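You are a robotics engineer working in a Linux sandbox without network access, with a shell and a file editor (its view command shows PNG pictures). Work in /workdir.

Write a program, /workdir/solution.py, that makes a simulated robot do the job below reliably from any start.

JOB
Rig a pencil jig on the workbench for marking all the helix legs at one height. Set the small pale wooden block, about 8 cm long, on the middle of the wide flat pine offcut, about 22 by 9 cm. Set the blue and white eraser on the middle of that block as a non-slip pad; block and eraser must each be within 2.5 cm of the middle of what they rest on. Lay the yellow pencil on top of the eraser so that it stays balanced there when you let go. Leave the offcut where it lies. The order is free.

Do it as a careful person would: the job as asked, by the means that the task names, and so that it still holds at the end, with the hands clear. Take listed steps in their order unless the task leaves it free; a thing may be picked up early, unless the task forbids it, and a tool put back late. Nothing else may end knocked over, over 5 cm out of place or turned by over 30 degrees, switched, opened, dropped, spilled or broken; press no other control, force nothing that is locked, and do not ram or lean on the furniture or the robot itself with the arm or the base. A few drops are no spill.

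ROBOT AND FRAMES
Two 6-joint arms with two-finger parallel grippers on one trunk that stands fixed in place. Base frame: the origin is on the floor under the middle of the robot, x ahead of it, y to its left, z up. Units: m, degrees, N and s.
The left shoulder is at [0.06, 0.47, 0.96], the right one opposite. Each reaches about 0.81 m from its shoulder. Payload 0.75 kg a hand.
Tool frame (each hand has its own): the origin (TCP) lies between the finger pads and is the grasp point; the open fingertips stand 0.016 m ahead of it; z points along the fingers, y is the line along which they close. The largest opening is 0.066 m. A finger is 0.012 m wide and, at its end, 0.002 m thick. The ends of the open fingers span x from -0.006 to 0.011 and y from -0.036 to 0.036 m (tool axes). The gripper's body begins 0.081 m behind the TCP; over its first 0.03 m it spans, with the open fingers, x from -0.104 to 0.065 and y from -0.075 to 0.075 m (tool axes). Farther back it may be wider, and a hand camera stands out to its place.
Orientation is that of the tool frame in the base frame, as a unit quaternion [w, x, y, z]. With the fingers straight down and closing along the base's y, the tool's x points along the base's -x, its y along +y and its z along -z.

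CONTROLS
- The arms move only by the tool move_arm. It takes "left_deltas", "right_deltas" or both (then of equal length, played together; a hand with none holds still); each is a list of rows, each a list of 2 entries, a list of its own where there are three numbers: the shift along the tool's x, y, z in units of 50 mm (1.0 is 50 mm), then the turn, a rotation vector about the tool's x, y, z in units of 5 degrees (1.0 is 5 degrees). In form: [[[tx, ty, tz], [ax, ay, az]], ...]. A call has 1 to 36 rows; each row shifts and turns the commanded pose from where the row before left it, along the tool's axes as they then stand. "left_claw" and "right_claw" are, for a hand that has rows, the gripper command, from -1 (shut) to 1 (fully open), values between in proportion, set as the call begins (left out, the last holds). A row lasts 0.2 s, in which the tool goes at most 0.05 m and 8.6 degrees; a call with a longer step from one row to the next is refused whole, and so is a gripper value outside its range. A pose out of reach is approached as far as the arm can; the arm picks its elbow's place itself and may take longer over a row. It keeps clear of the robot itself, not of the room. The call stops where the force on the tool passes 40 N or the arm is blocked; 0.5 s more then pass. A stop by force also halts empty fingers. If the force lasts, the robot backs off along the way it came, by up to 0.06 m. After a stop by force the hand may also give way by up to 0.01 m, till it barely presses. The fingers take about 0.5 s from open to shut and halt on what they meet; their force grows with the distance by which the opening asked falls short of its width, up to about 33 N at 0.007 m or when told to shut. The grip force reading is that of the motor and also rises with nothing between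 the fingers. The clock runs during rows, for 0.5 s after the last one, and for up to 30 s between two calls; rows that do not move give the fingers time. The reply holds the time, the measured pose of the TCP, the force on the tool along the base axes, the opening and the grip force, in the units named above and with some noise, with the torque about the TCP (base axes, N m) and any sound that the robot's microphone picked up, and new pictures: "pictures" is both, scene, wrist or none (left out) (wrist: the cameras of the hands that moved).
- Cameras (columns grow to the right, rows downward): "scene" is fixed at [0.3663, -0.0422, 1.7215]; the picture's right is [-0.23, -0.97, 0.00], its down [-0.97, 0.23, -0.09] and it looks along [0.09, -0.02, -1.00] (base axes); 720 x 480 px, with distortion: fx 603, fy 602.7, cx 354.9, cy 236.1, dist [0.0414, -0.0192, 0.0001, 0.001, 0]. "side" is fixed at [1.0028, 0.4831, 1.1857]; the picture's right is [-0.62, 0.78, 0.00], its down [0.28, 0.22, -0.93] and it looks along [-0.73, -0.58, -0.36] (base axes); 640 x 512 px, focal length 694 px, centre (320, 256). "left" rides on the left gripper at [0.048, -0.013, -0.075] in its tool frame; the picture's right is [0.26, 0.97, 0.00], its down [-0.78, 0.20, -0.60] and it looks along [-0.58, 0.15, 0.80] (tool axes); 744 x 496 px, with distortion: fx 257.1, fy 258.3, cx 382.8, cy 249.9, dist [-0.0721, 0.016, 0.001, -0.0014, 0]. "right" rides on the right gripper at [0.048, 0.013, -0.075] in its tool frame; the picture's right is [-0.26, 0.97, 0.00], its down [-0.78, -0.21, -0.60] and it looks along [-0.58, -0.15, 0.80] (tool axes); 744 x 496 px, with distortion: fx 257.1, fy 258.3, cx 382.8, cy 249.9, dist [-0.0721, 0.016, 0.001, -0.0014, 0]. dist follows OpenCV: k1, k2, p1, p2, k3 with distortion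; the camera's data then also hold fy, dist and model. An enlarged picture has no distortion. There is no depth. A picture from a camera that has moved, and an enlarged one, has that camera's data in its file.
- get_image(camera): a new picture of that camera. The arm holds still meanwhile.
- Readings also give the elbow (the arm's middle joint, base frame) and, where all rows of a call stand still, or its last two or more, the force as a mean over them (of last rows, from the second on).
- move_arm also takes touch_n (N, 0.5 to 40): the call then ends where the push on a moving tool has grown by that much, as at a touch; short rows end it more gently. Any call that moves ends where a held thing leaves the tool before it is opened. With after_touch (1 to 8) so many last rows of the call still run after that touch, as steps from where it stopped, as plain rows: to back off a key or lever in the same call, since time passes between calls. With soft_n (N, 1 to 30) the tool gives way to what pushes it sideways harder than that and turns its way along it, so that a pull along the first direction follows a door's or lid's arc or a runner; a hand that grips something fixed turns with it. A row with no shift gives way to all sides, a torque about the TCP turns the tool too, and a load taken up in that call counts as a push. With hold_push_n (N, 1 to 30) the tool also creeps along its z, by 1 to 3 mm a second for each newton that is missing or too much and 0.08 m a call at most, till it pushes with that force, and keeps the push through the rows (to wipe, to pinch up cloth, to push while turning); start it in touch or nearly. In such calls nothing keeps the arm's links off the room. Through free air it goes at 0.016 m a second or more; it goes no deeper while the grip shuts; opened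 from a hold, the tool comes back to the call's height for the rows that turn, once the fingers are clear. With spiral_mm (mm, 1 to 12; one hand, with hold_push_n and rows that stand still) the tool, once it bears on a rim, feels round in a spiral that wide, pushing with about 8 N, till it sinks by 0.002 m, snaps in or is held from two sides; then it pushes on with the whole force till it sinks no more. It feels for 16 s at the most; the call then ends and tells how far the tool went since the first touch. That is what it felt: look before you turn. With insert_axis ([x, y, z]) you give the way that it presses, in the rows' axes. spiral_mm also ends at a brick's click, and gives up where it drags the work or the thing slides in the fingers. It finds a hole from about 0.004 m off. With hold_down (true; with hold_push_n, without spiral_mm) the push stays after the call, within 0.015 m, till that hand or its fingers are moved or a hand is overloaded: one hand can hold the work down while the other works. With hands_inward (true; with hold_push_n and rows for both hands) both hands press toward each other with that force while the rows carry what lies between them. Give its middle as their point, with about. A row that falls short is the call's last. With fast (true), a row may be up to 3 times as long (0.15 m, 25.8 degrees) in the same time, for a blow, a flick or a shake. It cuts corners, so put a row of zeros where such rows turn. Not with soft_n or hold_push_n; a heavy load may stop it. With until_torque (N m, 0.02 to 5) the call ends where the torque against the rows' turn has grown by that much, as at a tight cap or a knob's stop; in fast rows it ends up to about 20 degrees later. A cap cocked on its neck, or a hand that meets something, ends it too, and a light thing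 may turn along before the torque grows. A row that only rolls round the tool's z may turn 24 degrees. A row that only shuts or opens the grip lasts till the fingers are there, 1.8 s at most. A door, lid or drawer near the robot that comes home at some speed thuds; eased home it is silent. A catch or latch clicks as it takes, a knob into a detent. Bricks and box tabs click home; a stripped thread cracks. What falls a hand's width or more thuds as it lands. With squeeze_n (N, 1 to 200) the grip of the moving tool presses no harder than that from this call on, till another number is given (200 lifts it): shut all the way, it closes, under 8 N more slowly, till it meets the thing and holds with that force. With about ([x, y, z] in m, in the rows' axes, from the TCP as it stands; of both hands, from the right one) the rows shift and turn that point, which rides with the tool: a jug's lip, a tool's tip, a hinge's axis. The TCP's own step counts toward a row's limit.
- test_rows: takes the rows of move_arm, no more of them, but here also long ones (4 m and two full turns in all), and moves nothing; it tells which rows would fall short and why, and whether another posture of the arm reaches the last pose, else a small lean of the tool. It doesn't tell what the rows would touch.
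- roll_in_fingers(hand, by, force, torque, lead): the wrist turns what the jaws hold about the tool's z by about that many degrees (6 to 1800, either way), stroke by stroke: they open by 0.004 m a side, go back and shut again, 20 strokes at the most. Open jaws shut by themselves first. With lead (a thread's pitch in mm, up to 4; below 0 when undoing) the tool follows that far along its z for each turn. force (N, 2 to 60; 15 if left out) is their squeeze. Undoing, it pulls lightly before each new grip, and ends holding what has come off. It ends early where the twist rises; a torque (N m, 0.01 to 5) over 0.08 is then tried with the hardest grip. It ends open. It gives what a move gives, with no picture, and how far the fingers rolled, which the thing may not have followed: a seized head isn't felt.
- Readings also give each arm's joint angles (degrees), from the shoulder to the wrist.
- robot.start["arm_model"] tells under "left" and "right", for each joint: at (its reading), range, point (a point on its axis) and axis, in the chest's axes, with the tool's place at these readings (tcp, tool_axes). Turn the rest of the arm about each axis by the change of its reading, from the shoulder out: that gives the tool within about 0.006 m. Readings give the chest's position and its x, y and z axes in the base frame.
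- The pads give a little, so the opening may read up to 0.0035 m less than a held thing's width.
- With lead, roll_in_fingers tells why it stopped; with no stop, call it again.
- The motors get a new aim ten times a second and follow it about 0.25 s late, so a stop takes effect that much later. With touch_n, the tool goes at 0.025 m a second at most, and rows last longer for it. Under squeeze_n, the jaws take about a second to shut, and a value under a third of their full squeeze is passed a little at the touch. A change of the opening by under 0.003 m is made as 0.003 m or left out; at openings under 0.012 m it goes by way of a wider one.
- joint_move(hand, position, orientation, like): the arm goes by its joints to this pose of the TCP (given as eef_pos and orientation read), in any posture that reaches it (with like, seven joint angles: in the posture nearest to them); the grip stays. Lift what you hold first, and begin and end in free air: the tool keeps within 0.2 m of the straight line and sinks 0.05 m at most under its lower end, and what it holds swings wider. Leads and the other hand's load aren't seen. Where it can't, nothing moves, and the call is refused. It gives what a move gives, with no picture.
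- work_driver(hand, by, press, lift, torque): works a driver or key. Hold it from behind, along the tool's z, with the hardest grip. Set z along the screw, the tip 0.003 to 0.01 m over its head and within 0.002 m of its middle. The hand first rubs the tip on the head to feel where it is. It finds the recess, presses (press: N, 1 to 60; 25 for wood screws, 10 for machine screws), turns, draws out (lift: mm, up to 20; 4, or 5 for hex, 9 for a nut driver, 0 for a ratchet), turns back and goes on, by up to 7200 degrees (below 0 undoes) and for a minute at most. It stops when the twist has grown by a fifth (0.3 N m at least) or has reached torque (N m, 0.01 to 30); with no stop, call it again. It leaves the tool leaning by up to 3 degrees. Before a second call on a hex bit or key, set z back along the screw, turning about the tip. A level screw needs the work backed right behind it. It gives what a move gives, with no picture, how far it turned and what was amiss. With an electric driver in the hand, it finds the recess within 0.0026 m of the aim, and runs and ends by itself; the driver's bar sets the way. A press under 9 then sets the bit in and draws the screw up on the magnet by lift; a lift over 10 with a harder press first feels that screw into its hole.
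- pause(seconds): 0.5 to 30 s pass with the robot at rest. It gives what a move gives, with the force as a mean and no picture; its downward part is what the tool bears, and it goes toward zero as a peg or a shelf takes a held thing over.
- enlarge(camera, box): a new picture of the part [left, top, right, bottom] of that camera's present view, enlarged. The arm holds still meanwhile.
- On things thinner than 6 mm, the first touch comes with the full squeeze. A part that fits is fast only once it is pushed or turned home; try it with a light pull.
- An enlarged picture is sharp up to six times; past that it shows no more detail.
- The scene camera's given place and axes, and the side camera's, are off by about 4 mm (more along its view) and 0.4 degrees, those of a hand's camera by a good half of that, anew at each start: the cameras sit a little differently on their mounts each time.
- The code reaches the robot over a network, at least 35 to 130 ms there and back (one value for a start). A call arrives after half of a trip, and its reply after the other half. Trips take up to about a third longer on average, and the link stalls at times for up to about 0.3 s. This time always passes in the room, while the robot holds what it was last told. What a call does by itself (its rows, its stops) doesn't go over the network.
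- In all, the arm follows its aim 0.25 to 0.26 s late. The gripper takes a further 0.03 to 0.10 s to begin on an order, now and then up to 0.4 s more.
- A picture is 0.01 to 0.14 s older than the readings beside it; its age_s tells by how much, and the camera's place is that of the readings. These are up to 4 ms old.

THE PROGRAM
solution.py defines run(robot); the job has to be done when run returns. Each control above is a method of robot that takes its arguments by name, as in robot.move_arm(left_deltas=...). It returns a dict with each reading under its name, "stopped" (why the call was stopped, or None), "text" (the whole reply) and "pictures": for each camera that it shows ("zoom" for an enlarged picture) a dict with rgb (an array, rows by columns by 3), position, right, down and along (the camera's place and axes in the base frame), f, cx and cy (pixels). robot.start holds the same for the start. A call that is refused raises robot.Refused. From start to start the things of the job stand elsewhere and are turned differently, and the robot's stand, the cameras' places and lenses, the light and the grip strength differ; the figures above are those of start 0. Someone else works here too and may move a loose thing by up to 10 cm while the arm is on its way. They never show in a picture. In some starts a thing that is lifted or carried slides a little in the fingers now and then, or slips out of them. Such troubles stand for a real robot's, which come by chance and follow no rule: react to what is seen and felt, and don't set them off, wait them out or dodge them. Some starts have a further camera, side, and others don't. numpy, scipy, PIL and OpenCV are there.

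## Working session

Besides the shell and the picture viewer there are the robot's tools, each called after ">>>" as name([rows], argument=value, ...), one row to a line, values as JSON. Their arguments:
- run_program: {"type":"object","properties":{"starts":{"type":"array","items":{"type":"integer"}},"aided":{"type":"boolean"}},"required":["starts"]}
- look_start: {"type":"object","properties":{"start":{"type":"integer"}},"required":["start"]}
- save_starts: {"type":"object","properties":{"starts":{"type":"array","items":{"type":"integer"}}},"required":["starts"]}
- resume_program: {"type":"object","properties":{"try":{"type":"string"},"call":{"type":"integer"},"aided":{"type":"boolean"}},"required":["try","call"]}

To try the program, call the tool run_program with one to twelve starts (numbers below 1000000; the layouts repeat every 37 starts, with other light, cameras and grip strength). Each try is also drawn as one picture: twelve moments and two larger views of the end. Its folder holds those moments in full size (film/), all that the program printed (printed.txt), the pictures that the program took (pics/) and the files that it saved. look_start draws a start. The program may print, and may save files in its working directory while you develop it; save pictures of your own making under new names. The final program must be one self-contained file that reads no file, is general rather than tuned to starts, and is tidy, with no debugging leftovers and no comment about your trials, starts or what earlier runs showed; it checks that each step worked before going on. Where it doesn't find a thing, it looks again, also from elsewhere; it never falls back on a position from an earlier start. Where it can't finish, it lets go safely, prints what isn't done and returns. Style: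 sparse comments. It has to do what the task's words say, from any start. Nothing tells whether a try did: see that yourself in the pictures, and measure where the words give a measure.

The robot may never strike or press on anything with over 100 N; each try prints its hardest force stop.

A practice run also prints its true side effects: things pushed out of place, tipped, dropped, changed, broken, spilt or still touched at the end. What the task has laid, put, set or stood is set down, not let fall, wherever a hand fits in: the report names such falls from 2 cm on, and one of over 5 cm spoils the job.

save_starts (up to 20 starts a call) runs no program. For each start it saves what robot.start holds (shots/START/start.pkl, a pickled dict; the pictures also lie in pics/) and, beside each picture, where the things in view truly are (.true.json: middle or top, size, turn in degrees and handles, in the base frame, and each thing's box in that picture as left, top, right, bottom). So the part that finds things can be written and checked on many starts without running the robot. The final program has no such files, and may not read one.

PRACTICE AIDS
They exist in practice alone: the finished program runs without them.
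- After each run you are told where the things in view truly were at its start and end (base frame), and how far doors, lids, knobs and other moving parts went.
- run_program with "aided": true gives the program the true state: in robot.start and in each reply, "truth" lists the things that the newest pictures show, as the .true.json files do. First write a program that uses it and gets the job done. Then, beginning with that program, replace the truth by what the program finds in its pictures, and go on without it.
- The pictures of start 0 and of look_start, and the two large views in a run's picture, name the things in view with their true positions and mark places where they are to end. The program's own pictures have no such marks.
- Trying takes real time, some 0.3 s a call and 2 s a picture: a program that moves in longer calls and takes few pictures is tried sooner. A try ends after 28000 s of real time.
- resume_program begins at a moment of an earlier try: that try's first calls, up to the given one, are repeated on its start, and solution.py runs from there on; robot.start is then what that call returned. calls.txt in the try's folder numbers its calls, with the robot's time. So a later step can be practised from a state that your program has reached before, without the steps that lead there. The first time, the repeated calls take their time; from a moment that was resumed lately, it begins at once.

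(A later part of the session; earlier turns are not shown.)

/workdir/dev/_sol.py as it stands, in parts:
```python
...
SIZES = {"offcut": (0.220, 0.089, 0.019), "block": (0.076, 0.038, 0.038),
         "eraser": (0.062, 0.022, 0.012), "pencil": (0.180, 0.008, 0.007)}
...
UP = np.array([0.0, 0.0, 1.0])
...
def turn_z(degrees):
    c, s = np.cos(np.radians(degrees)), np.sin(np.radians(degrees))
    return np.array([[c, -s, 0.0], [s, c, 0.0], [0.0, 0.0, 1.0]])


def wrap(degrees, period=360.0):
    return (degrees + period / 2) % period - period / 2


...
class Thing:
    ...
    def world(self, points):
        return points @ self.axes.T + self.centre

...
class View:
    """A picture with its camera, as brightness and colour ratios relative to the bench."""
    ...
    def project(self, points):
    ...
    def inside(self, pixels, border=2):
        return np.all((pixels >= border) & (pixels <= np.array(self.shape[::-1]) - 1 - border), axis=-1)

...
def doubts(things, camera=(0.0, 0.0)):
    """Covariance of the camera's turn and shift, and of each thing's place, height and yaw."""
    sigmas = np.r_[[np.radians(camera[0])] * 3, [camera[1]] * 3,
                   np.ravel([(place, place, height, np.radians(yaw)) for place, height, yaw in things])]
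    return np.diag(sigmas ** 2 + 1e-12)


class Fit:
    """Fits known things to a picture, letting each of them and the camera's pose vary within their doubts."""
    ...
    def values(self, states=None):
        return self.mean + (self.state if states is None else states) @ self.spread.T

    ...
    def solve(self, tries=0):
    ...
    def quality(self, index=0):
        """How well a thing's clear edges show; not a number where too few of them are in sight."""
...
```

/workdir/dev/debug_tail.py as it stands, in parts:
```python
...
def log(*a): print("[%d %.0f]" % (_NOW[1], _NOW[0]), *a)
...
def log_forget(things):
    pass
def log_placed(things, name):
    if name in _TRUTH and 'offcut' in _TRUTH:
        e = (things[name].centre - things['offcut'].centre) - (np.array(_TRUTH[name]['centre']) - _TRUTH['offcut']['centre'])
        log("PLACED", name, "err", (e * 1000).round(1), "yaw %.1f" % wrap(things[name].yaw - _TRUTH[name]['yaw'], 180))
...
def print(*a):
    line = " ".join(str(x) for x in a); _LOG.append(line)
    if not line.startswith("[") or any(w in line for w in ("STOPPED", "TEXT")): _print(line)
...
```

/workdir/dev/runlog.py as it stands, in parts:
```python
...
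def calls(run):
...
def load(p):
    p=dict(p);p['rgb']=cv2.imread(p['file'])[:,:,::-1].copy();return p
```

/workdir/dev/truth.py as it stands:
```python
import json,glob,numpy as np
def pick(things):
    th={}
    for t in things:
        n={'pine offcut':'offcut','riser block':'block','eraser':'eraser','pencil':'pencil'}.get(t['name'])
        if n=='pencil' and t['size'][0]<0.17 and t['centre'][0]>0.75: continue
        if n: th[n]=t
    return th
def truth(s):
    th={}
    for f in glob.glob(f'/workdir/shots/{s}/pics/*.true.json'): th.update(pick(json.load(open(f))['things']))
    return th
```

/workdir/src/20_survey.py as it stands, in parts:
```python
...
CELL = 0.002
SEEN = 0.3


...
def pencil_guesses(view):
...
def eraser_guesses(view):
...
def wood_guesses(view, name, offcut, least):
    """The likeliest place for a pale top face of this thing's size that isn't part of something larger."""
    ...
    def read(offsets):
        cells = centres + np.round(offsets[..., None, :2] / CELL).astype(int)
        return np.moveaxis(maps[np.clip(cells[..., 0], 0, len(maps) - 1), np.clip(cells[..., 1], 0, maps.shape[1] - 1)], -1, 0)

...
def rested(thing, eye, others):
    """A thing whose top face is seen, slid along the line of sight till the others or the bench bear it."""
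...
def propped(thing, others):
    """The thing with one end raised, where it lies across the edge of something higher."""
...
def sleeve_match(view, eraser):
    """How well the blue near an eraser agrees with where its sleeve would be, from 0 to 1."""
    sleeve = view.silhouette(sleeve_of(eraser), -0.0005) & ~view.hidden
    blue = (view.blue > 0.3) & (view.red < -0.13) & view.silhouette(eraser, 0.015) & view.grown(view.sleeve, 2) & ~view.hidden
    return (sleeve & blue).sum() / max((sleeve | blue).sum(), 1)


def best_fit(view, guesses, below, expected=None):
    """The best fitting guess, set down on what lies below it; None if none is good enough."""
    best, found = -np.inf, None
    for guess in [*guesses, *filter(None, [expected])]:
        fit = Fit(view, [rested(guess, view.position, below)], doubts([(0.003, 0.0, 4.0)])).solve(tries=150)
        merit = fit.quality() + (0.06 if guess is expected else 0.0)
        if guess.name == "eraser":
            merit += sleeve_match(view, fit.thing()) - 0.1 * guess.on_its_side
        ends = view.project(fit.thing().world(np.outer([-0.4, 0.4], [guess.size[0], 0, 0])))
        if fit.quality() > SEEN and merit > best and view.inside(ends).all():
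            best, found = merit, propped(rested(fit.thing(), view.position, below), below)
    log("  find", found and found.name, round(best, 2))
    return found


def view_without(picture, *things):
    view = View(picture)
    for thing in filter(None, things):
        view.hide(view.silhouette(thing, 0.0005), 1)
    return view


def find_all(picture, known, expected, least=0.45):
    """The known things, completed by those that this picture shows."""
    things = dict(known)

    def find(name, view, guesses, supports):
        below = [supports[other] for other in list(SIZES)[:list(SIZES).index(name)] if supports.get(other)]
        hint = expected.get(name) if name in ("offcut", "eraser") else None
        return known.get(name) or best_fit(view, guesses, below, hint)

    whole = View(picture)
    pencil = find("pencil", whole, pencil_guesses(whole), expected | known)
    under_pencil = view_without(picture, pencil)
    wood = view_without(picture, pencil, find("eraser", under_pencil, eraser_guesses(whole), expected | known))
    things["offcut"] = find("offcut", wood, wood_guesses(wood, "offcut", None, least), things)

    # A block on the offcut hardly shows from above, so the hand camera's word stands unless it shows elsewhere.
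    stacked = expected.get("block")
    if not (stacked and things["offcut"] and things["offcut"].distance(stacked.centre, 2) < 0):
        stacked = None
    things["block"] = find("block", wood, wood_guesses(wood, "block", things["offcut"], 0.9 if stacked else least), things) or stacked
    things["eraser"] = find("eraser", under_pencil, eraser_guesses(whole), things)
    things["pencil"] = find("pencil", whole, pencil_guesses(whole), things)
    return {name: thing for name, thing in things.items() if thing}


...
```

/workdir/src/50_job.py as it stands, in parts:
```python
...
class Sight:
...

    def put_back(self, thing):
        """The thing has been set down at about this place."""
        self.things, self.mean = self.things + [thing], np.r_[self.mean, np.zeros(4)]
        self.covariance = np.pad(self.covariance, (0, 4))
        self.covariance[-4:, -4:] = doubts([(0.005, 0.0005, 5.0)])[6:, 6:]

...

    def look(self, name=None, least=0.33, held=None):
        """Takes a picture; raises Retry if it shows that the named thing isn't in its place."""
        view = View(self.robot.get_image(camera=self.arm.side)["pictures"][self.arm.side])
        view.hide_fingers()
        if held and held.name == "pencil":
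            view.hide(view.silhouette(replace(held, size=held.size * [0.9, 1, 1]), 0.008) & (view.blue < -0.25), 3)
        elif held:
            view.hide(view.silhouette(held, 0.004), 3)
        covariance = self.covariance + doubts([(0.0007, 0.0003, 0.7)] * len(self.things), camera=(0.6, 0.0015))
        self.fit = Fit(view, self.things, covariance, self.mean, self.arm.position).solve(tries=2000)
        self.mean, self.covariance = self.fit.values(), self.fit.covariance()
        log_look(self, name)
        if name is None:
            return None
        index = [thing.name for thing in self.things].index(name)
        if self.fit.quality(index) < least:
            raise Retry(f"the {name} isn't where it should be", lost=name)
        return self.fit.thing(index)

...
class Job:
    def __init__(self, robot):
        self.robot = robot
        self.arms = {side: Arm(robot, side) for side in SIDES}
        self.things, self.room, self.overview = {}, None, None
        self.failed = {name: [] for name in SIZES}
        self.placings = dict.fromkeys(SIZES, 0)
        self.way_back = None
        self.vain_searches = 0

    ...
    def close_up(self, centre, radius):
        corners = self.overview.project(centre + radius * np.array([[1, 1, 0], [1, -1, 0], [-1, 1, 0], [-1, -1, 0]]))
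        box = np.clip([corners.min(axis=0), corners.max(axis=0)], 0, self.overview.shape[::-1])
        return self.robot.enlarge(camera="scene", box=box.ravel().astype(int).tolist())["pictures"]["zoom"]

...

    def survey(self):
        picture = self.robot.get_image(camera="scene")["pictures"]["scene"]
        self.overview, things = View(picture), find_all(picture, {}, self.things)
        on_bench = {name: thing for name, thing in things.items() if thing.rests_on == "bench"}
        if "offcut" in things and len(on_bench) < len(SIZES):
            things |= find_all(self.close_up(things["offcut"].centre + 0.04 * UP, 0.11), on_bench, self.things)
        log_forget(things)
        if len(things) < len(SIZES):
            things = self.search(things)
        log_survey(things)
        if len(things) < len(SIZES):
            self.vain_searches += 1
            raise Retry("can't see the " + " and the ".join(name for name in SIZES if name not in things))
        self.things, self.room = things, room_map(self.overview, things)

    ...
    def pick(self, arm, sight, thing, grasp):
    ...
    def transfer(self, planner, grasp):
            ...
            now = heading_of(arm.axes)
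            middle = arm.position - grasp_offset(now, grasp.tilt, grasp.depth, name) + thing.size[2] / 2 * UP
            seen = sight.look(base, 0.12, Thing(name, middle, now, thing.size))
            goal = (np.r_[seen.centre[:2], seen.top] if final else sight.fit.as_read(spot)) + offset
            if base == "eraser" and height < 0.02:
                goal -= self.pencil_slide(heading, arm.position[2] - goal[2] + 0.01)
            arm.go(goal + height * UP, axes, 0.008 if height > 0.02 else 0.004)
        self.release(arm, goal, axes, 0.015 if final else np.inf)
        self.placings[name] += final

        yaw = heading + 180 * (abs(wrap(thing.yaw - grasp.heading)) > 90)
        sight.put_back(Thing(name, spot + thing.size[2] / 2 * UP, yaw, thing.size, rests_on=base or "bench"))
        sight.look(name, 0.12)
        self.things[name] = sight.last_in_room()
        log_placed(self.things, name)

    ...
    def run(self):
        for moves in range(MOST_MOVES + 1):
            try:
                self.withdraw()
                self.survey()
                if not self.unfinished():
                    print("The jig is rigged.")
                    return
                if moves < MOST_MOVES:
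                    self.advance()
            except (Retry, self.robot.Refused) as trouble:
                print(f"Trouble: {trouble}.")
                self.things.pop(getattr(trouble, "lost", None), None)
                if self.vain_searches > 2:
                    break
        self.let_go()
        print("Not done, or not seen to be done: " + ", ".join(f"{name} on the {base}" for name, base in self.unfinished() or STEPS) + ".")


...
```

```bash
cd /workdir/dev; cat zoomblock.py; cat lib.py; cat runlog.py; cat surveytest.py; cat summ.py; ls ../runs/009_start23 ../runs/009_start23/pics | head -80
```

```text
from runlog import *
from truth import pick
import lib,sys
S=lib.load(['00','10','20']);rng=np.random.default_rng(0);E=[];A=[]
for d in sorted(glob.glob('/workdir/runs/009_*')):
    L=calls(d);last={};n=0
    for j,e in enumerate(L):
        if e['pictures'] and e.get('truth'): last.update(pick(e['truth']))
        if 'zoom' not in e['pictures'] or 'scene' not in L[j-1]['pictures'] or n>3: continue
        if abs(last['block']['centre'][2]-.838)>.002: continue
        n+=1;p=load(e['pictures']['zoom']);T={k:S.Thing(k,np.array(t['centre']),t['yaw'],np.array(S.SIZES[k])) for k,t in last.items()}
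        full=S.find_all(load(L[j-1]['pictures']['scene']),{},T);off=full['offcut'];shift=(off.centre-T['offcut'].centre)*[1,1,0]
        T={k:S.replace(t,centre=t.centre+shift) for k,t in T.items()}
        top=[T[k] for k in('eraser','pencil') if T[k].centre[2]>.815]
        v=S.view_without(p,*top);out=[]
        for k in range(4):
            a=rng.uniform(0,6.28);b=S.replace(T['block'],centre=T['block'].centre+.007*np.array([np.cos(a),np.sin(a),0]),yaw=T['block'].yaw+rng.normal()*4)
            fit=S.Fit(v,[b],S.doubts([(.004,0,4.)]),screens=[off]).solve(tries=300)
            er=T['block'].local(fit.thing().centre)[:2]*1000;out.append(f'{er[0]:4.0f}{er[1]:3.0f} {S.wrap(fit.thing().yaw-T["block"].yaw):3.0f} q{fit.quality():.2f}')
        b=S.replace(T['block'],centre=off.world(np.array([.07,0,.0285])),yaw=off.yaw+80)
        fit=S.Fit(v,[b],S.doubts([(.004,0,4.)]),screens=[off]).solve(tries=300)
        print(d[-7:],e['i'],len(top),'|'.join(out),' absent q%.2f'%fit.quality(),flush=True)
import glob,sys,types
def load(parts):
    src=''.join(open(f).read() for f in sorted(glob.glob('/workdir/src/*.py')) if f.split('/')[-1][:2] in parts)
    m=types.ModuleType('sol');sys.modules['sol']=m;m.log=lambda *a:None
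    open('/workdir/dev/_sol.py','w').write(src)
    exec(compile(src,'/workdir/dev/_sol.py','exec'),m.__dict__);return m
import pickle,glob,cv2,numpy as np,collections
def calls(run):
    L=pickle.load(open(run+'/log.pkl','rb'));files=collections.defaultdict(list)
    for f in sorted(glob.glob(run+'/pics/*.png'),key=lambda f:int(f.split('/')[-1].split('_')[0])):
        n,c=f.split('/')[-1][:-4].split('_')[:2]
        if int(n)>0: files[c].append(f)
    for i,e in enumerate(L):
        e['i']=i+1
        if i and 'left_eef_pos' not in e: e.update({k:v for k,v in L[i-1].items() if k.startswith(('left','right'))})
        for c,p in e['pictures'].items(): p['file']=files[c].pop(0)
    return L
def load(p):
    p=dict(p);p['rgb']=cv2.imread(p['file'])[:,:,::-1].copy();return p
from lib import load as L_
from runlog import *
from viz import grid,drawbox
from truth import pick,truth
import time,sys,pickle
S=L_(['00','10','20'])
Q={}
S.log=lambda *a:Q.__setitem__(a[1],a[2]) if 'find' in a[0] else G.append(a[2]) if a[1]=='block' else None
G=[];LAST={};import os;FORGET=os.environ.get('FORGET')
def test(tag,p,th):
    t0=time.time();T=S.find_all(p,{},dict(LAST) if tag[0]=='0' and not FORGET else {});LAST.update(T);out=[];bad=False
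    for n in S.SIZES:
        if n not in T: out.append(f'{n[:3]} MISSING{"" if n in th else "(hid)":22s}');bad|=n in th;continue
        t=T[n]
        if n not in th: out.append(f'{n[:3]} q{Q.get(n,0):.2f} no truth            ');continue
        e=(t.centre-th[n]['centre'])*1000;dy=S.wrap(t.yaw-th[n]['yaw'],360 if n=='eraser' else 180)
        b=np.hypot(*e[:2])>17 or abs(e[2])>4 or abs(dy)>4 or t.size[2]!=S.SIZES[n][2];bad|=b
        out.append(f'{n[:3]} q{Q.get(n,0):.2f} {e[0]:4.0f}{e[1]:4.0f}{e[2]:4.0f} {dy:5.1f} {t.rests_on[:3]}{"!" if b else " "}')
    print(tag,'|'.join(out),f'{time.time()-t0:.1f}s',*G);G.clear();Q.clear()
    im=p['rgb'][:,:,::-1].copy()
    for t in T.values(): drawbox(im,p,dict(yaw=t.yaw,size=t.size,centre=t.centre))
    cv2.putText(im,tag,(5,470),0,.8,(0,255,255),2)
    return im,bad
if __name__=='__main__':
    ims=[]
    for a in sys.argv[1:]:
        if a.isdigit():
            p=pickle.load(open(f'/workdir/shots/{a}/start.pkl','rb'))['pictures']['scene']
            im,bad=test(f'{a:>3}',p,truth(int(a)))
            if bad: ims.append(im)
        else:
            for e in calls('/workdir/runs/'+a):
                if 'scene' in e['pictures']:
                    im,bad=test(f"{a} {e['i']:3d}",load(e['pictures']['scene']),pick(e.get('truth',[])))
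                    if bad: ims.append(im)
    if ims: cv2.imwrite('o.png',grid(ims[:9],3,.9))
import json,pickle,glob,numpy as np,cv2
for s in range(37):
    th={}
    for f in glob.glob(f'shots/{s}/pics/*.true.json'):
        for t in json.load(open(f))['things']: th[t['name']]=t
    d=pickle.load(open(f'shots/{s}/start.pkl','rb'))
    o=f'{s:2d} '
    for n in ['pine offcut','riser block','eraser','pencil']:
        t=th.get(n)
        o+=f"| {t['centre']} {t['yaw']:6.1f} " if t else '| none '
    print(o, [n for n in th if n not in ['pine offcut','riser block','eraser','pencil']], list(d['pictures']))
print()
for s in range(37):
    th={}
    for f in glob.glob(f'shots/{s}/pics/*.true.json'):
        for t in json.load(open(f))['things']: th[t['name']]=t
    d=pickle.load(open(f'shots/{s}/start.pkl','rb'))
    p=d['pictures']['scene']
    print(s,[th[n]['size'] for n in ['pine offcut','riser block','eraser','pencil'] if n in th],p['position'],p['along'],p['f'],d['left_eef_pos'],d['right_eef_pos'],d['chest position'])
for k in range(0,37,6):
    ims=[]
    for s in range(k,k+6):
        im=cv2.imread(f'shots/{min(s,36)}/pics/000_scene.png'); cv2.putText(im,str(s),(10,470),0,1,(0,0,255),2); ims.append(im)
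    cv2.imwrite(f'dev/m{k}.png',np.vstack([np.hstack(ims[0:2]),np.hstack(ims[2:4]),np.hstack(ims[4:6])]))
../runs/009_start23:
calls.txt
film
film.png
log.pkl
log.txt
pics
printed.txt
solution.py

../runs/009_start23/pics:
000_left.json
000_left.png
000_right.json
000_right.png
000_scene.json
000_scene.png
000_side.json
000_side.png
004_scene.json
004_scene.png
008_left.json
008_left.png
010_left.json
010_left.png
012_left.json
012_left.png
015_left.json
015_left.png
024_left.json
024_left.png
027_left.json
027_left.png
051_left.json
051_left.png
054_left.json
054_left.png
058_scene.json
058_scene.png
059_zoom.json
059_zoom.png
063_left.json
063_left.png
066_left.json
066_left.png
068_left.json
068_left.png
070_left.json
070_left.png
091_left.json
091_left.png
093_left.json
093_left.png
120_left.json
120_left.png
124_left.json
124_left.png
127_scene.json
127_scene.png
128_zoom.json
128_zoom.png
132_left.json
132_left.png
134_scene.json
134_scene.png
135_zoom.json
135_zoom.png
139_left.json
139_left.png
141_scene.json
141_scene.png
142_zoom.json
142_zoom.png
146_left.json
146_left.png
148_left.json
148_left.png
150_left.json
150_left.png
154_scene.json
```

```bash
cd /workdir; grep -E "SURVEY|PLAN|Trouble|PLACED|LOOK" runs/009_start23/log.txt | head -60 | cut -c1-260; echo; grep -E "SURVEY|PLAN|Trouble|PLACED|LOOK" runs/009_start24/log.txt | cut -c1-260
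```

```text
[3 7] SURVEY offcut [0.538 0.169 0.81 ] 172 on bench [7, 3, 1] | block [ 0.5   -0.003  0.819] -0 on bench [6, 2, 0] | eraser [ 0.599 -0.007  0.806] 361 on bench [7, 1, 0] | pencil [0.504 0.332 0.804] 60 on bench [9, 6, 1]
[3 7] PLAN block left heading -10 skew -10 tilt 34 0.066 -> [0.5384 0.1692 0.819 ] -15.0 True cross -7
[6 16] LOOK block rot [ 0.9 -0.3 -1.3] t [-7.3 -2.7  3.8] off 0.70 era 0.62 pen nan blo 0.62 
[8 18] LOOK block rot [ 0.9 -0.5 -1.4] t [-7.4 -2.6  3. ] off 0.73 era 0.62 pen nan blo 0.45 
[10 20] LOOK block rot [ 1.1 -0.6 -1.3] t [-7.3 -2.9  2.8] off 0.73 era 0.59 pen nan blo 0.39 
[12 22] LOOK block rot [ 1.1 -0.9 -1.3] t [-6.8 -3.1  2.5] off 0.72 era nan pen nan blo 0.49 
[20 32] LOOK offcut rot [ 1.3 -0.6 -1.6] t [-6.9 -3.1  3.4] off 0.79 era 0.61 pen nan held [  3.4   0.6 -17.1] [0.076 0.038 0.038]
[22 34] LOOK offcut rot [ 1.3 -0.7 -1.4] t [-7.6 -2.9  3.4] off 0.75 era 0.62 pen nan held [  2.8   1.  -16.8] [0.076 0.038 0.038]
[46 54] LOOK block rot [ 1.8 -1.2 -0.6] t [-10.6  -5.3   4.7] off 0.72 era 0.60 pen nan blo 0.48 
[46 54] PLACED block err [-1.1 -8.7 -0.5] yaw 2.7
[50 59] SURVEY offcut [0.538 0.169 0.81 ] 172 on bench [7, 3, 1] | block [0.536 0.162 0.838] -8 on offcut [6, -5, 0] | eraser [ 0.598 -0.007  0.806] 361 on bench [6, 1, 0] | pencil [0.504 0.332 0.804] 60 on bench [9, 6, 1]
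[50 59] PLAN eraser left heading -23 skew -24 tilt 46 0.056 -> [0.5363 0.1616 0.857 ] -7.5 True cross 1
[53 69] LOOK eraser rot [ 0.4 -1.6 -1.4] t [-9.1  0.3  1.8] off 0.65 blo nan pen nan era 0.65 
[55 72] LOOK eraser rot [ 0.7 -1.2 -1.5] t [-7.9 -0.6  2.5] off 0.64 blo nan pen nan era 0.54 
[57 73] LOOK eraser rot [ 1.4 -1.8 -1.8] t [-7.1 -2.2  2.1] off 0.78 blo nan pen nan era 0.58 
[59 75] LOOK eraser rot [ 0.9 -1.2 -1.5] t [-7.9 -0.8  3. ] off 0.79 blo nan pen nan era 0.59 
[76 93] LOOK block rot [ 1.3 -0.3 -0.6] t [ 0.2 -9.3  4. ] off 0.71 blo 0.47 pen nan held [ 12.8   2.  -15.6] [0.062 0.022 0.012]
[78 95] LOOK block rot [ 1.8 -0.9 -0.6] t [  0.2 -11.    3.4] off 0.59 blo 0.32 pen nan held [ 13.3   1.5 -15.7] [0.062 0.022 0.012]
[105 118] LOOK eraser rot [ 0.3  1.7 -1.5] t [  3.8 -10.2   1.6] off 0.43 blo 0.45 pen nan era 0.20 
[105 118] PLACED eraser err [-11.8  14.4  32.5] yaw 3.2
[109 123] SURVEY offcut [0.538 0.17  0.81 ] 172 on bench [7, 4, 1] | block [0.536 0.162 0.838] -8 on offcut [6, -5, 0] | eraser [0.543 0.144 0.868] 349 on block [0, 14, 38] | pencil [0.504 0.332 0.804] 60 on bench [9, 6, 1]
[109 123] PLAN eraser left heading -11 skew 0 tilt 22 0.056 -> [0.49 0.04 0.8 ] -45.0 False cross -37
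[112 132] LOOK eraser rot [-0.2  0.  -2.3] t [-5.7  3.4  4. ] off 0.73 blo 0.65 pen 0.61 era 0.04 
Trouble: the eraser isn't where it should be.
[115 136] SURVEY offcut [0.538 0.17  0.81 ] 172 on bench [7, 4, 1] | block [0.536 0.162 0.838] -8 on offcut [6, -5, 0] | eraser [0.543 0.144 0.868] 349 on block [0, 14, 38] | pencil [0.504 0.332 0.804] 60 on bench [9, 6, 1]
[115 136] PLAN eraser left heading -11 skew 0 tilt 28 0.056 -> [0.49 0.04 0.8 ] -45.0 False cross -37
[118 145] LOOK eraser rot [ 0.1  0.  -2.3] t [-6.2  3.   4.3] off 0.73 blo 0.64 pen 0.61 era 0.04 
Trouble: the eraser isn't where it should be.
[121 149] SURVEY offcut [0.538 0.17  0.81 ] 172 on bench [7, 4, 1] | block [0.536 0.162 0.838] -8 on offcut [6, -5, 0] | eraser [0.543 0.144 0.868] 349 on block [0, 14, 38] | pencil [0.504 0.332 0.804] 60 on bench [9, 6, 1]
[121 149] PLAN eraser left heading -11 skew 0 tilt 16 0.056 -> [0.61 0.3  0.8 ] -15.0 False cross -7
[124 158] LOOK eraser rot [ 0.4 -0.6 -2.5] t [-8.9 -2.3  4.1] off 0.73 blo 0.66 pen 0.60 era 0.39 
[126 160] LOOK eraser rot [ 0.9 -0.6 -2.6] t [-9.1 -3.7  2.4] off 0.70 blo 0.59 pen 0.57 era 0.35 
[128 162] LOOK eraser rot [ 1.2 -0.9 -2.8] t [-10.   -3.7   2.4] off 0.69 blo 0.62 pen nan era 0.26 
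Trouble: the eraser isn't where it should be.
[132 168] SURVEY offcut [0.538 0.17  0.81 ] 172 on bench [7, 4, 1] | block [0.536 0.162 0.838] -8 on offcut [6, -5, 0] | eraser [0.543 0.144 0.868] 349 on block [0, 14, 38] | pencil [0.504 0.332 0.804] 60 on bench [9, 6, 1]
[132 168] PLAN eraser left heading -11 skew 0 tilt 22 0.056 -> [0.49 0.04 0.8 ] -45.0 False cross -37
[135 177] LOOK eraser rot [-0.2  0.  -2.3] t [-5.5  3.2  4.3] off 0.74 blo 0.66 pen 0.61 era 0.05 
Trouble: the eraser isn't where it should be.
[138 181] SURVEY offcut [0.538 0.17  0.81 ] 172 on bench [7, 4, 1] | block [0.536 0.162 0.838] -8 on offcut [6, -5, 0] | eraser [0.543 0.144 0.868] 349 on block [0, 14, 38] | pencil [0.504 0.332 0.804] 60 on bench [9, 6, 1]
[138 181] PLAN eraser left heading -11 skew -0 tilt 28 0.056 -> [0.49 0.04 0.8 ] -45.0 False cross -37
[141 189] LOOK eraser rot [ 0.   0.  -2.3] t [-6.   3.   4.4] off 0.73 blo 0.63 pen 0.62 era 0.06 
Trouble: the eraser isn't where it should be.
[144 193] SURVEY offcut [0.538 0.17  0.81 ] 172 on bench [7, 4, 1] | block [0.536 0.162 0.838] -8 on offcut [6, -5, 0] | eraser [0.543 0.144 0.868] 349 on block [0, 14, 38] | pencil [0.504 0.332 0.804] 60 on bench [9, 6, 1]
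[144 193] PLAN eraser left heading -11 skew 0 tilt 16 0.056 -> [0.61 0.3  0.8 ] -15.0 False cross -7
[147 202] LOOK eraser rot [ 0.5 -0.5 -2.5] t [-8.9 -2.2  4.2] off 0.73 blo 0.66 pen 0.60 era 0.39 
[149 204] LOOK eraser rot [ 0.4 -0.5 -2.9] t [-9.6 -2.2  4.9] off 0.69 blo 0.38 pen 0.58 era 0.35 
[151 206] LOOK eraser rot [ 1.2 -1.2 -2.9] t [-11.4  -3.5   3.4] off 0.69 blo 0.62 pen nan era 0.32 
Trouble: the eraser isn't where it should be.
[155 212] SURVEY offcut [0.538 0.17  0.81 ] 172 on bench [7, 4, 1] | block [0.536 0.162 0.838] -8 on offcut [6, -5, 0] | eraser [0.543 0.144 0.868] 349 on block [0, 14, 38] | pencil [0.504 0.332 0.804] 60 on bench [9, 6, 1]
[155 212] PLAN eraser left heading -11 skew 0 tilt 34 0.056 -> [0.65 0.3  0.8 ] -15.0 False cross -7
[158 220] LOOK eraser rot [2.3 1.6 0.2] t [  2.8 -13.1   3.8] off 0.73 blo 0.21 pen nan era 0.19 
Trouble: the eraser isn't where it should be.
[161 224] SURVEY offcut [0.538 0.17  0.81 ] 172 on bench [7, 4, 1] | block [0.536 0.162 0.838] -8 on offcut [6, -5, 0] | eraser [0.543 0.144 0.868] 349 on block [0, 14, 38] | pencil [0.504 0.332 0.804] 60 on bench [9, 6, 1]
[161 224] PLAN eraser left heading -11 skew 0 tilt 34 0.056 -> [0.65 0.3  0.8 ] -15.0 False cross -7
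[164 232] LOOK eraser rot [-2.2  0.6 -1.7] t [-4.8  8.5  6.7] off 0.72 blo 0.59 pen nan era 0.06 
Trouble: the eraser isn't where it should be.
[167 236] SURVEY offcut [0.538 0.17  0.81 ] 172 on bench [7, 4, 1] | block [0.536 0.162 0.838] -8 on offcut [6, -5, 0] | eraser [0.543 0.144 0.868] 349 on block [0, 14, 38] | pencil [0.504 0.332 0.804] 60 on bench [9, 6, 1]
[167 236] PLAN eraser left heading -11 skew 0 tilt 40 0.056 -> [0.63 0.28 0.8 ] -45.0 False cross -37
[170 244] LOOK eraser rot [ 3.1 -0.  -1.1] t [ -1.2 -12.7  -1.3] off 0.72 blo 0.08 pen nan era 0.19 
Trouble: the eraser isn't where it should be.

[3 7] SURVEY offcut [0.493 0.054 0.81 ] 166 on bench [-7, -3, 1] | block [ 0.623 -0.072  0.819] -0 on bench [-7, -3, 0] | eraser [ 0.496 -0.286  0.806] 360 on bench [-8, -2, 0] | pencil [0.533 0.206 0.804] 133 on bench [-7, -3, 1]
[3 7] PLAN block right heading 10 skew 10 tilt 43 0.066 -> [0.4929 0.0543 0.819 ] 67.5 True cross 82
[6 15] LOOK block rot [ 3.2  2.  -2.2] t [ 3.7 -0.2 -0.5] off nan era nan pen nan blo 0.72 
[8 18] LOOK block rot [ 4.2  1.4 -1.7] t [ 3.4 -1.8 -2.2] off 0.62 era nan pen nan blo 0.60 
[10 20] LOOK block rot [ 4.2  1.2 -1.8] t [ 3.2 -1.8 -2.6] off 0.54 era nan pen nan blo 0.67 
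[12 21] LOOK block rot [ 4.3  1.2 -1.8] t [ 3.3 -1.9 -2.5] off 0.52 era nan pen nan blo 0.72 
[21 34] LOOK offcut rot [ 3.2  1.8 -3.2] t [ 8.  -4.8  4.2] off 0.62 era nan pen nan held [ 12.6   4.5 -11.5] [0.076 0.038 0.038]
[23 36] LOOK offcut rot [ 3.1  2.  -3. ] t [ 8.8 -5.   4.3] off 0.58 era nan pen nan held [ 12.1   5.1 -11.3] [0.076 0.038 0.038]
[44 54] LOOK block rot [ 3.3  1.9 -3. ] t [ 9.5 -4.1  4.2] off 0.61 era nan pen 0.65 blo 0.57 
[44 54] PLACED block err [ 0.5  0.1 -0.5] yaw -0.2
[48 62] SURVEY offcut [0.493 0.054 0.81 ] 166 on bench [-7, -3, 1] | block [0.494 0.058 0.838] 71 on offcut [-7, -3, 0] | eraser [ 0.496 -0.286  0.806] 360 on bench [-8, -2, 0] | pencil [0.533 0.206 0.804] 133 on bench [-7, -3, 1]
[48 62] PLAN eraser right heading -6 skew -6 tilt 40 0.056 -> [0.4944 0.0584 0.857 ] 67.5 True cross -3
[51 71] LOOK eraser rot [ 1.3  0.3 -1.6] t [-3.9  4.  -0.9] off nan blo nan pen nan era 0.63 
[53 74] LOOK eraser rot [ 3.5  0.8 -1.4] t [-1.2 -2.3 -4.1] off nan blo nan pen nan era 0.55 
[55 76] LOOK eraser rot [ 3.7  0.9 -1.4] t [-0.7 -3.  -4.5] off nan blo nan pen nan era 0.56 
[57 78] LOOK eraser rot [ 3.8  0.8 -1.5] t [-0.8 -3.4 -4.7] off nan blo nan pen nan era 0.59 
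[77 101] LOOK block rot [ 3.2  1.9 -3.1] t [ 6.3 -3.2  4.6] off 0.64 blo 0.50 pen 0.66 held [ 12.6   2.5 -22.3] [0.062 0.022 0.012]
[79 103] LOOK block rot [ 2.9  2.  -3.1] t [ 6.8 -2.9  4.5] off 0.65 blo 0.43 pen nan held [ 12.3   2.7 -23. ] [0.062 0.022 0.012]
[105 125] LOOK eraser rot [ 3.1  2.2 -3. ] t [ 8.5 -3.6  5.1] off 0.64 blo 0.39 pen 0.61 era 0.49 
[105 125] PLACED eraser err [-1.1 -2.1 -0.5] yaw 0.3
[109 132] SURVEY offcut [0.493 0.054 0.81 ] 166 on bench [-7, -3, 1] | block [0.494 0.058 0.838] 71 on offcut [-7, -4, 0] | eraser [0.492 0.063 0.863] 70 on block [-7, -3, 0] | pencil [0.533 0.206 0.804] 133 on bench [-7, -3, 1]
[109 132] PLAN pencil left heading -47 skew -0 tilt 28 0.036 -> [0.4922 0.0627 0.869 ] -97.5 True cross 13
[112 141] LOOK pencil rot [-0.1  1.8  0.5] t [ 5.1  5.4 -1.1] off 0.73 blo 0.49 era 0.57 pen 0.65 
[114 144] LOOK pencil rot [-0.1  1.9  0.2] t [ 5.2  6.  -0.8] off 0.67 blo nan era nan pen 0.64 
[116 146] LOOK pencil rot [-0.2  1.9 -0. ] t [ 5.9  6.  -0.9] off 0.74 blo nan era nan pen 0.63 
[118 149] LOOK pencil rot [-0.2  2.  -0.2] t [ 6.1  5.6 -1.3] off 0.75 blo nan era nan pen 0.60 
[130 164] LOOK eraser rot [ 0.5  2.2 -0.2] t [ 8.2  4.9 -0.8] off 0.75 blo 0.40 era 0.52 held [  7.9  -0.7 -15.3] [0.18  0.008 0.007]
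[132 166] LOOK eraser rot [ 0.4  2.2 -0.1] t [ 8.3  4.7 -0.5] off 0.75 blo 0.34 era 0.47 held [  8.3   0.  -14.8] [0.18  0.008 0.007]
[156 187] LOOK pencil rot [ 0.3  2.1 -0.1] t [ 7.9  4.5 -0.8] off 0.74 blo 0.29 era 0.50 pen 0.67 
[156 187] PLACED pencil err [-1.5 -3.2  0. ] yaw -0.3
[160 195] SURVEY offcut [0.493 0.054 0.81 ] 166 on bench [-7, -3, 1] | block [0.494 0.058 0.838] 71 on offcut [-7, -4, 0] | eraser [0.492 0.063 0.863] 69 on block [-7, -2, 0] | pencil [0.491 0.064 0.873] 82 on eraser [-6, -3, 1]
```

```bash
cd /workdir; cp -r src dev/src_009b; python - <<'EOF'
import re
p='src/20_survey.py';s=open(p).read()
s=s.replace('''SEEN = 0.3
''','''SEEN, SEEN_ON_WOOD = 0.3, 0.42
''')
old=s[s.index('def best_fit'):s.index('def view_without')]
new='''def best_fit(view, guesses, below, expected=None):
    """The best fitting guess, set down on what lies below it; None if none is good enough."""
    best, found = -np.inf, None
    for guess in [*guesses, *filter(None, [expected])]:
        doubt = doubts([(0.005 if guess is expected else 0.003, 0.0, 4.0)])
        fit = Fit(view, [rested(guess, view.position, below)], doubt, screens=below).solve(tries=300)
        thing, merit = rested(fit.thing(), view.position, below), fit.quality() + (0.06 if guess is expected else 0.0)
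        if thing.name == "eraser":
            merit += sleeve_match(view, fit.thing()) - 0.1 * thing.on_its_side
        least = SEEN_ON_WOOD if (thing.name, thing.rests_on) == ("block", "offcut") else SEEN
        ends = view.project(thing.world(np.outer([-0.4, 0.4], [thing.size[0], 0, 0])))
        log("  try", thing.name, guess is expected, thing.rests_on, round(fit.quality(), 2))
        if fit.quality() > least and merit > best and view.inside(ends).all():
            best, found = merit, propped(thing, below)
    log("  find", found and found.name, round(best, 2))
    return found


'''
s=s.replace(old,new)
old=s[s.index('        hint = expected.get(name)'):s.index('    things["eraser"] = find("eraser", under_pencil, eraser_guesses(whole), things)')]
new='''        return known.get(name) or best_fit(view, guesses, below, expected.get(name) if name != "pencil" else None)

    whole = View(picture)
    pencil = find("pencil", whole, pencil_guesses(whole), expected | known)
    under_pencil = view_without(picture, pencil)
    wood = view_without(picture, pencil, find("eraser", under_pencil, eraser_guesses(whole), expected | known))
    things["offcut"] = find("offcut", wood, wood_guesses(wood, "offcut", None, least), things)
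    things["block"] = find("block", wood, wood_guesses(wood, "block", things["offcut"], least), things)
'''
s=s.replace(old,new)
open(p,'w').write(s)

p='src/50_job.py';s=open(p).read()
old=s[s.index('    def put_back'):s.index('    def look(self')]
s=s.replace(old,'')
old=s[s.index('    def survey(self):'):s.index('        log_forget(things)')]
new='''    def overhead_survey(self):
        picture = self.robot.get_image(camera="scene")["pictures"]["scene"]
        self.overview, things = View(picture), find_all(picture, {}, self.things)
        on_bench = {name: thing for name, thing in things.items()
                    if thing.rests_on == self.things.get(name, thing).rests_on == "bench"}
        if "offcut" in things and len(on_bench) < len(SIZES):
            things |= find_all(self.close_up(things["offcut"].centre + 0.04 * UP, 0.11), on_bench, self.things)
        return things

    def survey(self):
        things, wrong, self.refuted = self.overhead_survey(), self.refuted, None
        # What shows again where a close look didn't find it lies lower than it seems, or is something else.
        if wrong and wrong.name in things and np.linalg.norm(things[wrong.name].centre - wrong.centre) < 0.004:
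            thing = things.pop(wrong.name)
            if thing.rests_on in things:
                lower = [other for other in things.values() if other.top < thing.foot - 0.005]
                things[thing.name] = rested(thing, self.overview.position, lower)
'''
s=s.replace(old,new)
old=s[s.index('        sight.put_back('):s.index('        log_placed(')]
new='''        self.things[name] = Thing(name, spot + thing.size[2] / 2 * UP, yaw, thing.size, rests_on=base or "bench")
'''
s=s.replace(old,new)
s=s.replace('''        self.placings[name] += final

''','''        self.placings[name] += final
''')
s=s.replace('''        self.way_back = None
''','''        self.way_back, self.refuted = None, None
''')
s=s.replace('''                self.things.pop(getattr(trouble, "lost", None), None)
''','''                self.refuted = self.things.pop(getattr(trouble, "lost", None), None)
''')
open(p,'w').write(s)
EOF
cat > dev/seqtest.py <<'EOF'
"""Replays the overhead surveys of logged runs: seqtest.py GLOB [offset_mm]"""
from runlog import *
from truth import pick
import lib,sys,time,types
S=lib.load(['00','10','20','30','40','50']);rng=np.random.default_rng(0)
TR=[]
S.log=lambda *a:TR.append(a[1:]) if 'try' in a[0] and a[1]=='block' else None
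for d in sorted(glob.glob('/workdir/runs/'+sys.argv[1])):
    L=calls(d);last={};prev={};n=0
    for j,e in enumerate(L):
        if e['pictures'] and e.get('truth'): last.update(pick(e['truth']))
        if 'scene' not in e['pictures']: continue
        n+=1
        if n>5: break
        z=L[j+1]['pictures'].get('zoom') if j+1<len(L) else None
        job=S.Job.__new__(S.Job);job.robot=types.SimpleNamespace(get_image=lambda camera:{'pictures':{'scene':load(e['pictures']['scene'])}})
        job.close_up=lambda *a:load(z or e['pictures']['scene'])
        exp=dict(prev)
        for name,base in S.STEPS:
            if prev and name in last and base in prev and name in prev and abs(last[name]['centre'][2]-prev[base].top-S.SIZES[name][2]/2)<.002 and prev[name].rests_on!=base:
                shift=(prev['offcut'].centre-last['offcut']['centre'])*[1,1,0]
                yaw=last[name]['yaw']
                off=S.turn_z(yaw)@np.array([rng.choice([-1,1])*float(sys.argv[2])/1000,rng.normal()*.002,0])
                exp[name]=S.Thing(name,np.array(last[name]['centre'])+shift+off,yaw+rng.normal()*2,np.array(S.SIZES[name]),rests_on=base)
        job.things=exp;t0=time.time();TR.clear();T=job.overhead_survey();prev=T;out=[]
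        sh=(T['offcut'].centre-last['offcut']['centre'])*[1,1,0] if 'offcut' in T else 0
        for k in S.SIZES:
            if k not in T: out.append(k[:3]+' MISSING');continue
            if k not in last: out.append(k[:3]+' no truth');continue
            t=T[k];er=S.turn_z(t.yaw).T@(t.centre-last[k]['centre']-sh)*1000;dy=S.wrap(t.yaw-last[k]['yaw'],360 if k=='eraser' else 180)
            bad=np.abs(er).max()>4 or abs(dy)>4
            out.append(f'{k[:3]} {er[0]:3.0f}{er[1]:3.0f}{er[2]:3.0f} {dy:3.0f} {t.rests_on[:3]}{"!" if bad else " "}')
        print(d[-11:],f"{e['i']:3d}",'|'.join(out),f'{time.time()-t0:.1f}s',' '.join(f'{"E" if a[1] else "g"}{a[2][0]}{a[3]:.2f}' for a in TR),flush=True)
EOF
cd dev; python seqtest.py '009_*' 10
```

```text
009_start13   3 off   0  0  1  -0 ben |blo  -1  1  0  -0 ben |era  -2  1  0  -0 ben |pen   1 -4  1  -0 ben  3.1s gb0.81
009_start13  44 off   0  0  1  -0 ben |blo   1 -1  0  -1 off |era  -2  1  0  -0 ben |pen   0 -4  1   0 ben  4.4s go0.48 Eo0.50 go0.50 Eo0.51
009_start13  84 off   0  0  1  -0 ben |blo   1 -2  0  -1 off |era   1 -1  0  -1 blo |pen   1 -4  1   0 ben! 3.8s go0.52 Eo0.67 go0.46 Eo0.52
009_start13 130 off   0  0  1  -0 ben |blo   1 -2  0  -1 off |era   0 -0  0  -3 blo |pen  -1 -1  1  -0 era  3.3s go0.51 Eo0.44 go0.45 Eo0.53
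009_start14   3 off   0  0  1  -1 ben |blo   0  1  0  -0 ben |era  -1  0  0   1 ben |pen  -1 -1  1  -0 ben  1.2s gb0.75
009_start14  42 off   0  0  1  -1 ben |blo   0  1  0  -1 off |era  -1 -0  0   1 ben |pen  -1 -1  1  -0 ben  2.0s go0.62 Eo0.60 go0.62 Eo0.60
009_start14  97 off   0  0  1  -1 ben |blo   0  1  0  -0 off |era  -1  1  0   1 blo |pen  -1 -1  1  -0 ben  3.2s Eo0.51 go0.55 Eo0.55
009_start14 150 off   0  0  1  -1 ben |blo   0  1  0  -0 off |era  -1  1  0   1 blo |pen  -0 -1  1  -0 ben  3.1s Eo0.54 go0.55 Eo0.55
009_start14 203 off   0  0  1  -1 ben |blo  -0  0  0  -0 off |era  -1  0  0   1 blo |pen   0  1  1   0 era  3.4s Eo0.42 Eo0.53
009_start16   3 off   0  0  1  -0 ben |blo   1 -0  0   0 ben |era  -1 -1  0   0 ben |pen   2 -0  1   0 ben  1.8s gb0.80
009_start16  51 off   0  0  1  -0 ben |blo   1 -1  0   1 off |era  -0 -1  0   0 ben |pen   2 -0  1   0 ben  2.6s go0.60 Eo0.60 go0.60 Eo0.60
009_start16 107 off   0  0  1  -0 ben |blo   0 -1  0  -0 off |era  -0  0  0  -0 blo |pen   2 -0  1   0 ben  3.2s Eo0.48 Eo0.53
009_start16 159 off   0  0  1  -0 ben |blo   0 -1  0  -0 off |era  -0  0  0  -1 blo |pen   4 -0  1   0 ben  3.2s Eo0.49 Eo0.53
009_start16 206 off   0  0  1  -0 ben |blo   1 -0  0  -0 off |era  -1 -0  0  -1 blo |pen   2 -0  1   0 era  3.0s Eo0.44 Eo0.48
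009_start17   3 off   0  0  1  -0 ben |blo  -1  0  0  -0 ben |era  -1 -1  0   0 ben |pen  -2 -0  1   1 ben  1.6s gb0.81
009_start17  43 off   0  0  1  -0 ben |blo  -0 -1  0   0 off |era  -1 -1  0   1 ben |pen  -2 -0  1   1 ben  2.4s go0.59 Eo0.59 go0.60 Eo0.60
009_start17  52 off   0  0  1  -0 ben |blo  -0 -1  0   0 off |era  -0 -2  0   0 ben |pen  -2 -0  1   1 ben  2.3s go0.58 Eo0.58 go0.61 Eo0.61
009_start17  91 off   0  0  1  -0 ben |blo  -0 -1  0   0 off |era  -1  1  0   2 ben |pen  -2 -0  1   1 ben  2.7s go0.59 Eo0.59 go0.61 Eo0.61
009_start17 153 off   0  0  1  -0 ben |blo  -0 -1  0  -1 off |era  -0  0  0  -0 blo |pen  -2 -0  1   1 ben  2.8s Eo0.49 Eo0.54
009_start20   3 off   0  0  1  -0 ben |blo  -0  0  0   0 ben |era  -1  0  0   0 ben |pen   2 -0  1   0 ben  1.5s gb0.80
009_start20  52 off   0  0  1  -0 ben |blo  -0  0  0   0 off |era  -0 -0  0   1 ben |pen   2 -0  1   0 ben  2.2s go0.67 Eo0.66 go0.67 Eo0.67
009_start20  95 off   0  0  1  -0 ben |blo  -0  0  0   0 off |era  -1 -1  0   4 ben |pen   2 -0  1   0 ben  2.3s go0.66 Eo0.66 go0.67 Eo0.67
009_start20 161 off   0  0  1  -0 ben |blo   1 -2  0  -4 off |era  -1 -1  0   1 blo |pen   2 -0  1   0 ben  3.1s Eo0.52 Eo0.54
009_start20 213 off   0  0  1  -0 ben |blo   0 -1  0  -4 off!|era  -0 -1  0   1 blo |pen   1 -1  1   0 era  3.1s Eo0.52 Eo0.49
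009_start23   3 off   0  0  1  -1 ben |blo  -1 -1  0  -0 ben |era  -1 -2  0   1 ben |pen   4  0  1  -0 ben  1.4s gb0.77
009_start23  49 off   0  0  1  -1 ben |blo  -1 -0  0  -1 off |era  -1 -2  0   1 ben |pen   3 -0  1  -0 ben  2.6s go0.50 Eo0.50 go0.58 Eo0.58
009_start23 108 off   0  0  1  -1 ben |blo  -1 -0  0   0 off |era  -1 -0  0  -1 off |pen   3 -0  1  -0 ben  3.2s go0.57 Eo0.58 go0.60 Eo0.60
009_start23 114 off   0  0  1  -1 ben |blo  -1 -0  0   0 off |era  -1 -0  0  -1 off |pen   3 -0  1  -0 ben  3.1s go0.58 Eo0.58 go0.60 Eo0.60
009_start23 120 off   0  0  1  -1 ben |blo  -1 -0  0   0 off |era  -1 -0  0  -1 off |pen   3 -0  1  -0 ben  3.2s go0.58 Eo0.58 go0.60 Eo0.60
009_start24   3 off   0  0  1  -0 ben |blo  -0 -0  0  -0 ben |era  -1  1  0   0 ben |pen  -1  0  1  -0 ben  1.5s gb0.79
009_start24  47 off   0  0  1  -0 ben |blo   0 -1  0  -0 off |era  -1  1  0   0 ben |pen  -0  0  1  -0 ben  2.4s go0.64 Eo0.58 go0.65 Eo0.59
009_start24 108 off   0  0  1  -0 ben |blo  -0 -1  0  -1 off |era  -0 -1  0  -0 blo |pen  -0  0  1  -0 ben  3.2s Eo0.68 go0.42 Eo0.69
009_start24 159 off   0  0  1  -0 ben |blo  -0 -1  0  -0 off |era   0 -0  0  -1 blo |pen  -0 -1  1  -1 era  2.3s go0.48 Eo0.68 go0.42 Eo0.68
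009_start25   3 off   0  0  1   0 ben |blo  -2  1  0  -0 ben |era  -1  2  0   0 ben |pen  -0 -1  1   0 ben  1.0s gb0.78
009_start25  51 off   0  0  1   0 ben |blo   1  1  0  -0 off |era  -1  1  0   1 ben |pen  -1 -1  1   0 ben  1.4s go0.64 Eo0.64 go0.63 Eo0.63
009_start25 106 off   0  0  1   0 ben |blo   1  1  0  -0 off |era   1  1  0  -0 blo |pen  -1 -1  1   0 ben  2.2s Eo0.63 go0.56 Eo0.56
009_start25 163 off   0  0  1   0 ben |blo   0  1  0  -0 off |era   1  1  0  -0 blo |pen  -2  1  1  -0 era  2.5s Eo0.56 Eo0.54
009_start26   3 off   0  0  1   0 ben |blo   0 -0  0  -0 ben |era  -0 -0  0   0 ben |pen   1  0  1  -0 ben  2.1s gb0.85
009_start26  48 off   0  0  1   0 ben |blo   1 -0  0  -0 off |era  -0 -0  0   1 ben |pen   1  0  1  -0 ben  2.2s go0.63 Eo0.63 go0.66 Eo0.66
009_start26  90 off   0  0  1   0 ben |blo   1 -0  0  -0 off |era  -1 -0  0  -1 ben |pen   1  0  1  -0 ben  2.0s go0.62 Eo0.63 go0.66 Eo0.66
009_start26 146 off   0  0  1   0 ben |blo   1 -0  0  -0 off |era  -1 -0  0   0 blo |pen   1  0  1  -0 ben  2.9s Eo0.54 Eo0.61
009_start26 191 off   0  0  1   0 ben |blo  -0  0  0   0 off |era  -2 -0  0   0 blo |pen   2 -0  1  -0 era  3.4s Eo0.46 Eo0.58
009_start27   3 off   0  0  1   0 ben |blo   0 -2  0   0 ben |era  -1 -2  0  -3 ben |pen   2  1  1  -0 ben  1.8s gb0.78
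009_start27  48 off   0  0  1   0 ben |blo   0 -0  0   0 off |era  -1 -1  0  -2 ben |pen   2  1  1  -0 ben  2.5s go0.62 Eo0.63 go0.61 Eo0.61
009_start27  57 off   0  0  1   0 ben |blo   0 -0  0   0 off |era  -0 -2  0   1 ben |pen   2  1  1  -0 ben  2.5s go0.62 Eo0.63 go0.61 Eo0.61
009_start27 115 off   0  0  1   0 ben |blo   1 -0  0  -0 off |era  -0  0  0  -1 blo |pen   2  1  1  -0 ben  3.3s go0.49 Eo0.67 go0.61 Eo0.60
009_start27 162 off   0  0  1   0 ben |blo   1 -0  0  -0 off |era  -0  0  0  -1 blo |pen  -1  1  1   0 ben  3.5s go0.49 Eo0.72 go0.61 Eo0.60
009_start28   3 off   0  0  1  -0 ben |blo   1  1  0   0 ben |era  -1  2  0   1 ben |pen   2 -2  1   0 ben  1.5s gb0.77
009_start28  51 off   0  0  1  -0 ben |blo   0  0  0  -1 off |era  -1  1  0   1 ben |pen   2 -2  1   0 ben  2.8s go0.61 Eo0.61 go0.62 Eo0.62
009_start28 109 off   0  0  1  -0 ben |blo   0  0  0  -1 off |era  -0 -1  0  -1 ben |pen   2 -2  1   0 ben  2.3s go0.61 Eo0.62 go0.62 Eo0.62
009_start28 163 off   0  0  1  -0 ben |blo   0  0  0  -0 off |era  -1 -1  0  -1 blo |pen   2 -2  1   0 ben  3.3s Eo0.49 Eo0.57
009_start28 211 off   0  0  1  -0 ben |blo   0  1  0  -0 off |era  -1  0  0  -1 blo |pen  -2 -1  1   0 era  3.5s Eo0.39 Eo0.52
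009_start29   3 off   0  0  1  -0 ben |blo  -1 -0  0  -0 ben |era  -1 -1  0   0 ben |pen   3  1  1   0 ben  2.0s gb0.78
009_start29  48 off   0  0  1  -0 ben |blo  -0 -0  0  -0 off |era  -1 -1  0   0 ben |pen   3  1  1   0 ben  2.5s go0.56 Eo0.56 go0.61 Eo0.61
009_start29 102 off   0  0  1  -0 ben |blo   0 -1  0  -0 off |era  -0  1  0  -1 blo |pen   3  1  1   0 ben  3.4s Eo0.59 go0.61 Eo0.61
009_start29 123 off   0  0  1  -0 ben |blo   0 -1  0  -0 off |era  -0  1  0  -1 blo |pen   3  1  1  -0 ben  2.6s Eo0.63 go0.61 Eo0.61
009_start29 168 off   0  0  1  -0 ben |blo  -1  0  0  -0 off |era  -0 -0  0  -1 blo |pen  -1 -0  1  -0 era  3.6s Eo0.49 Eo0.53
```

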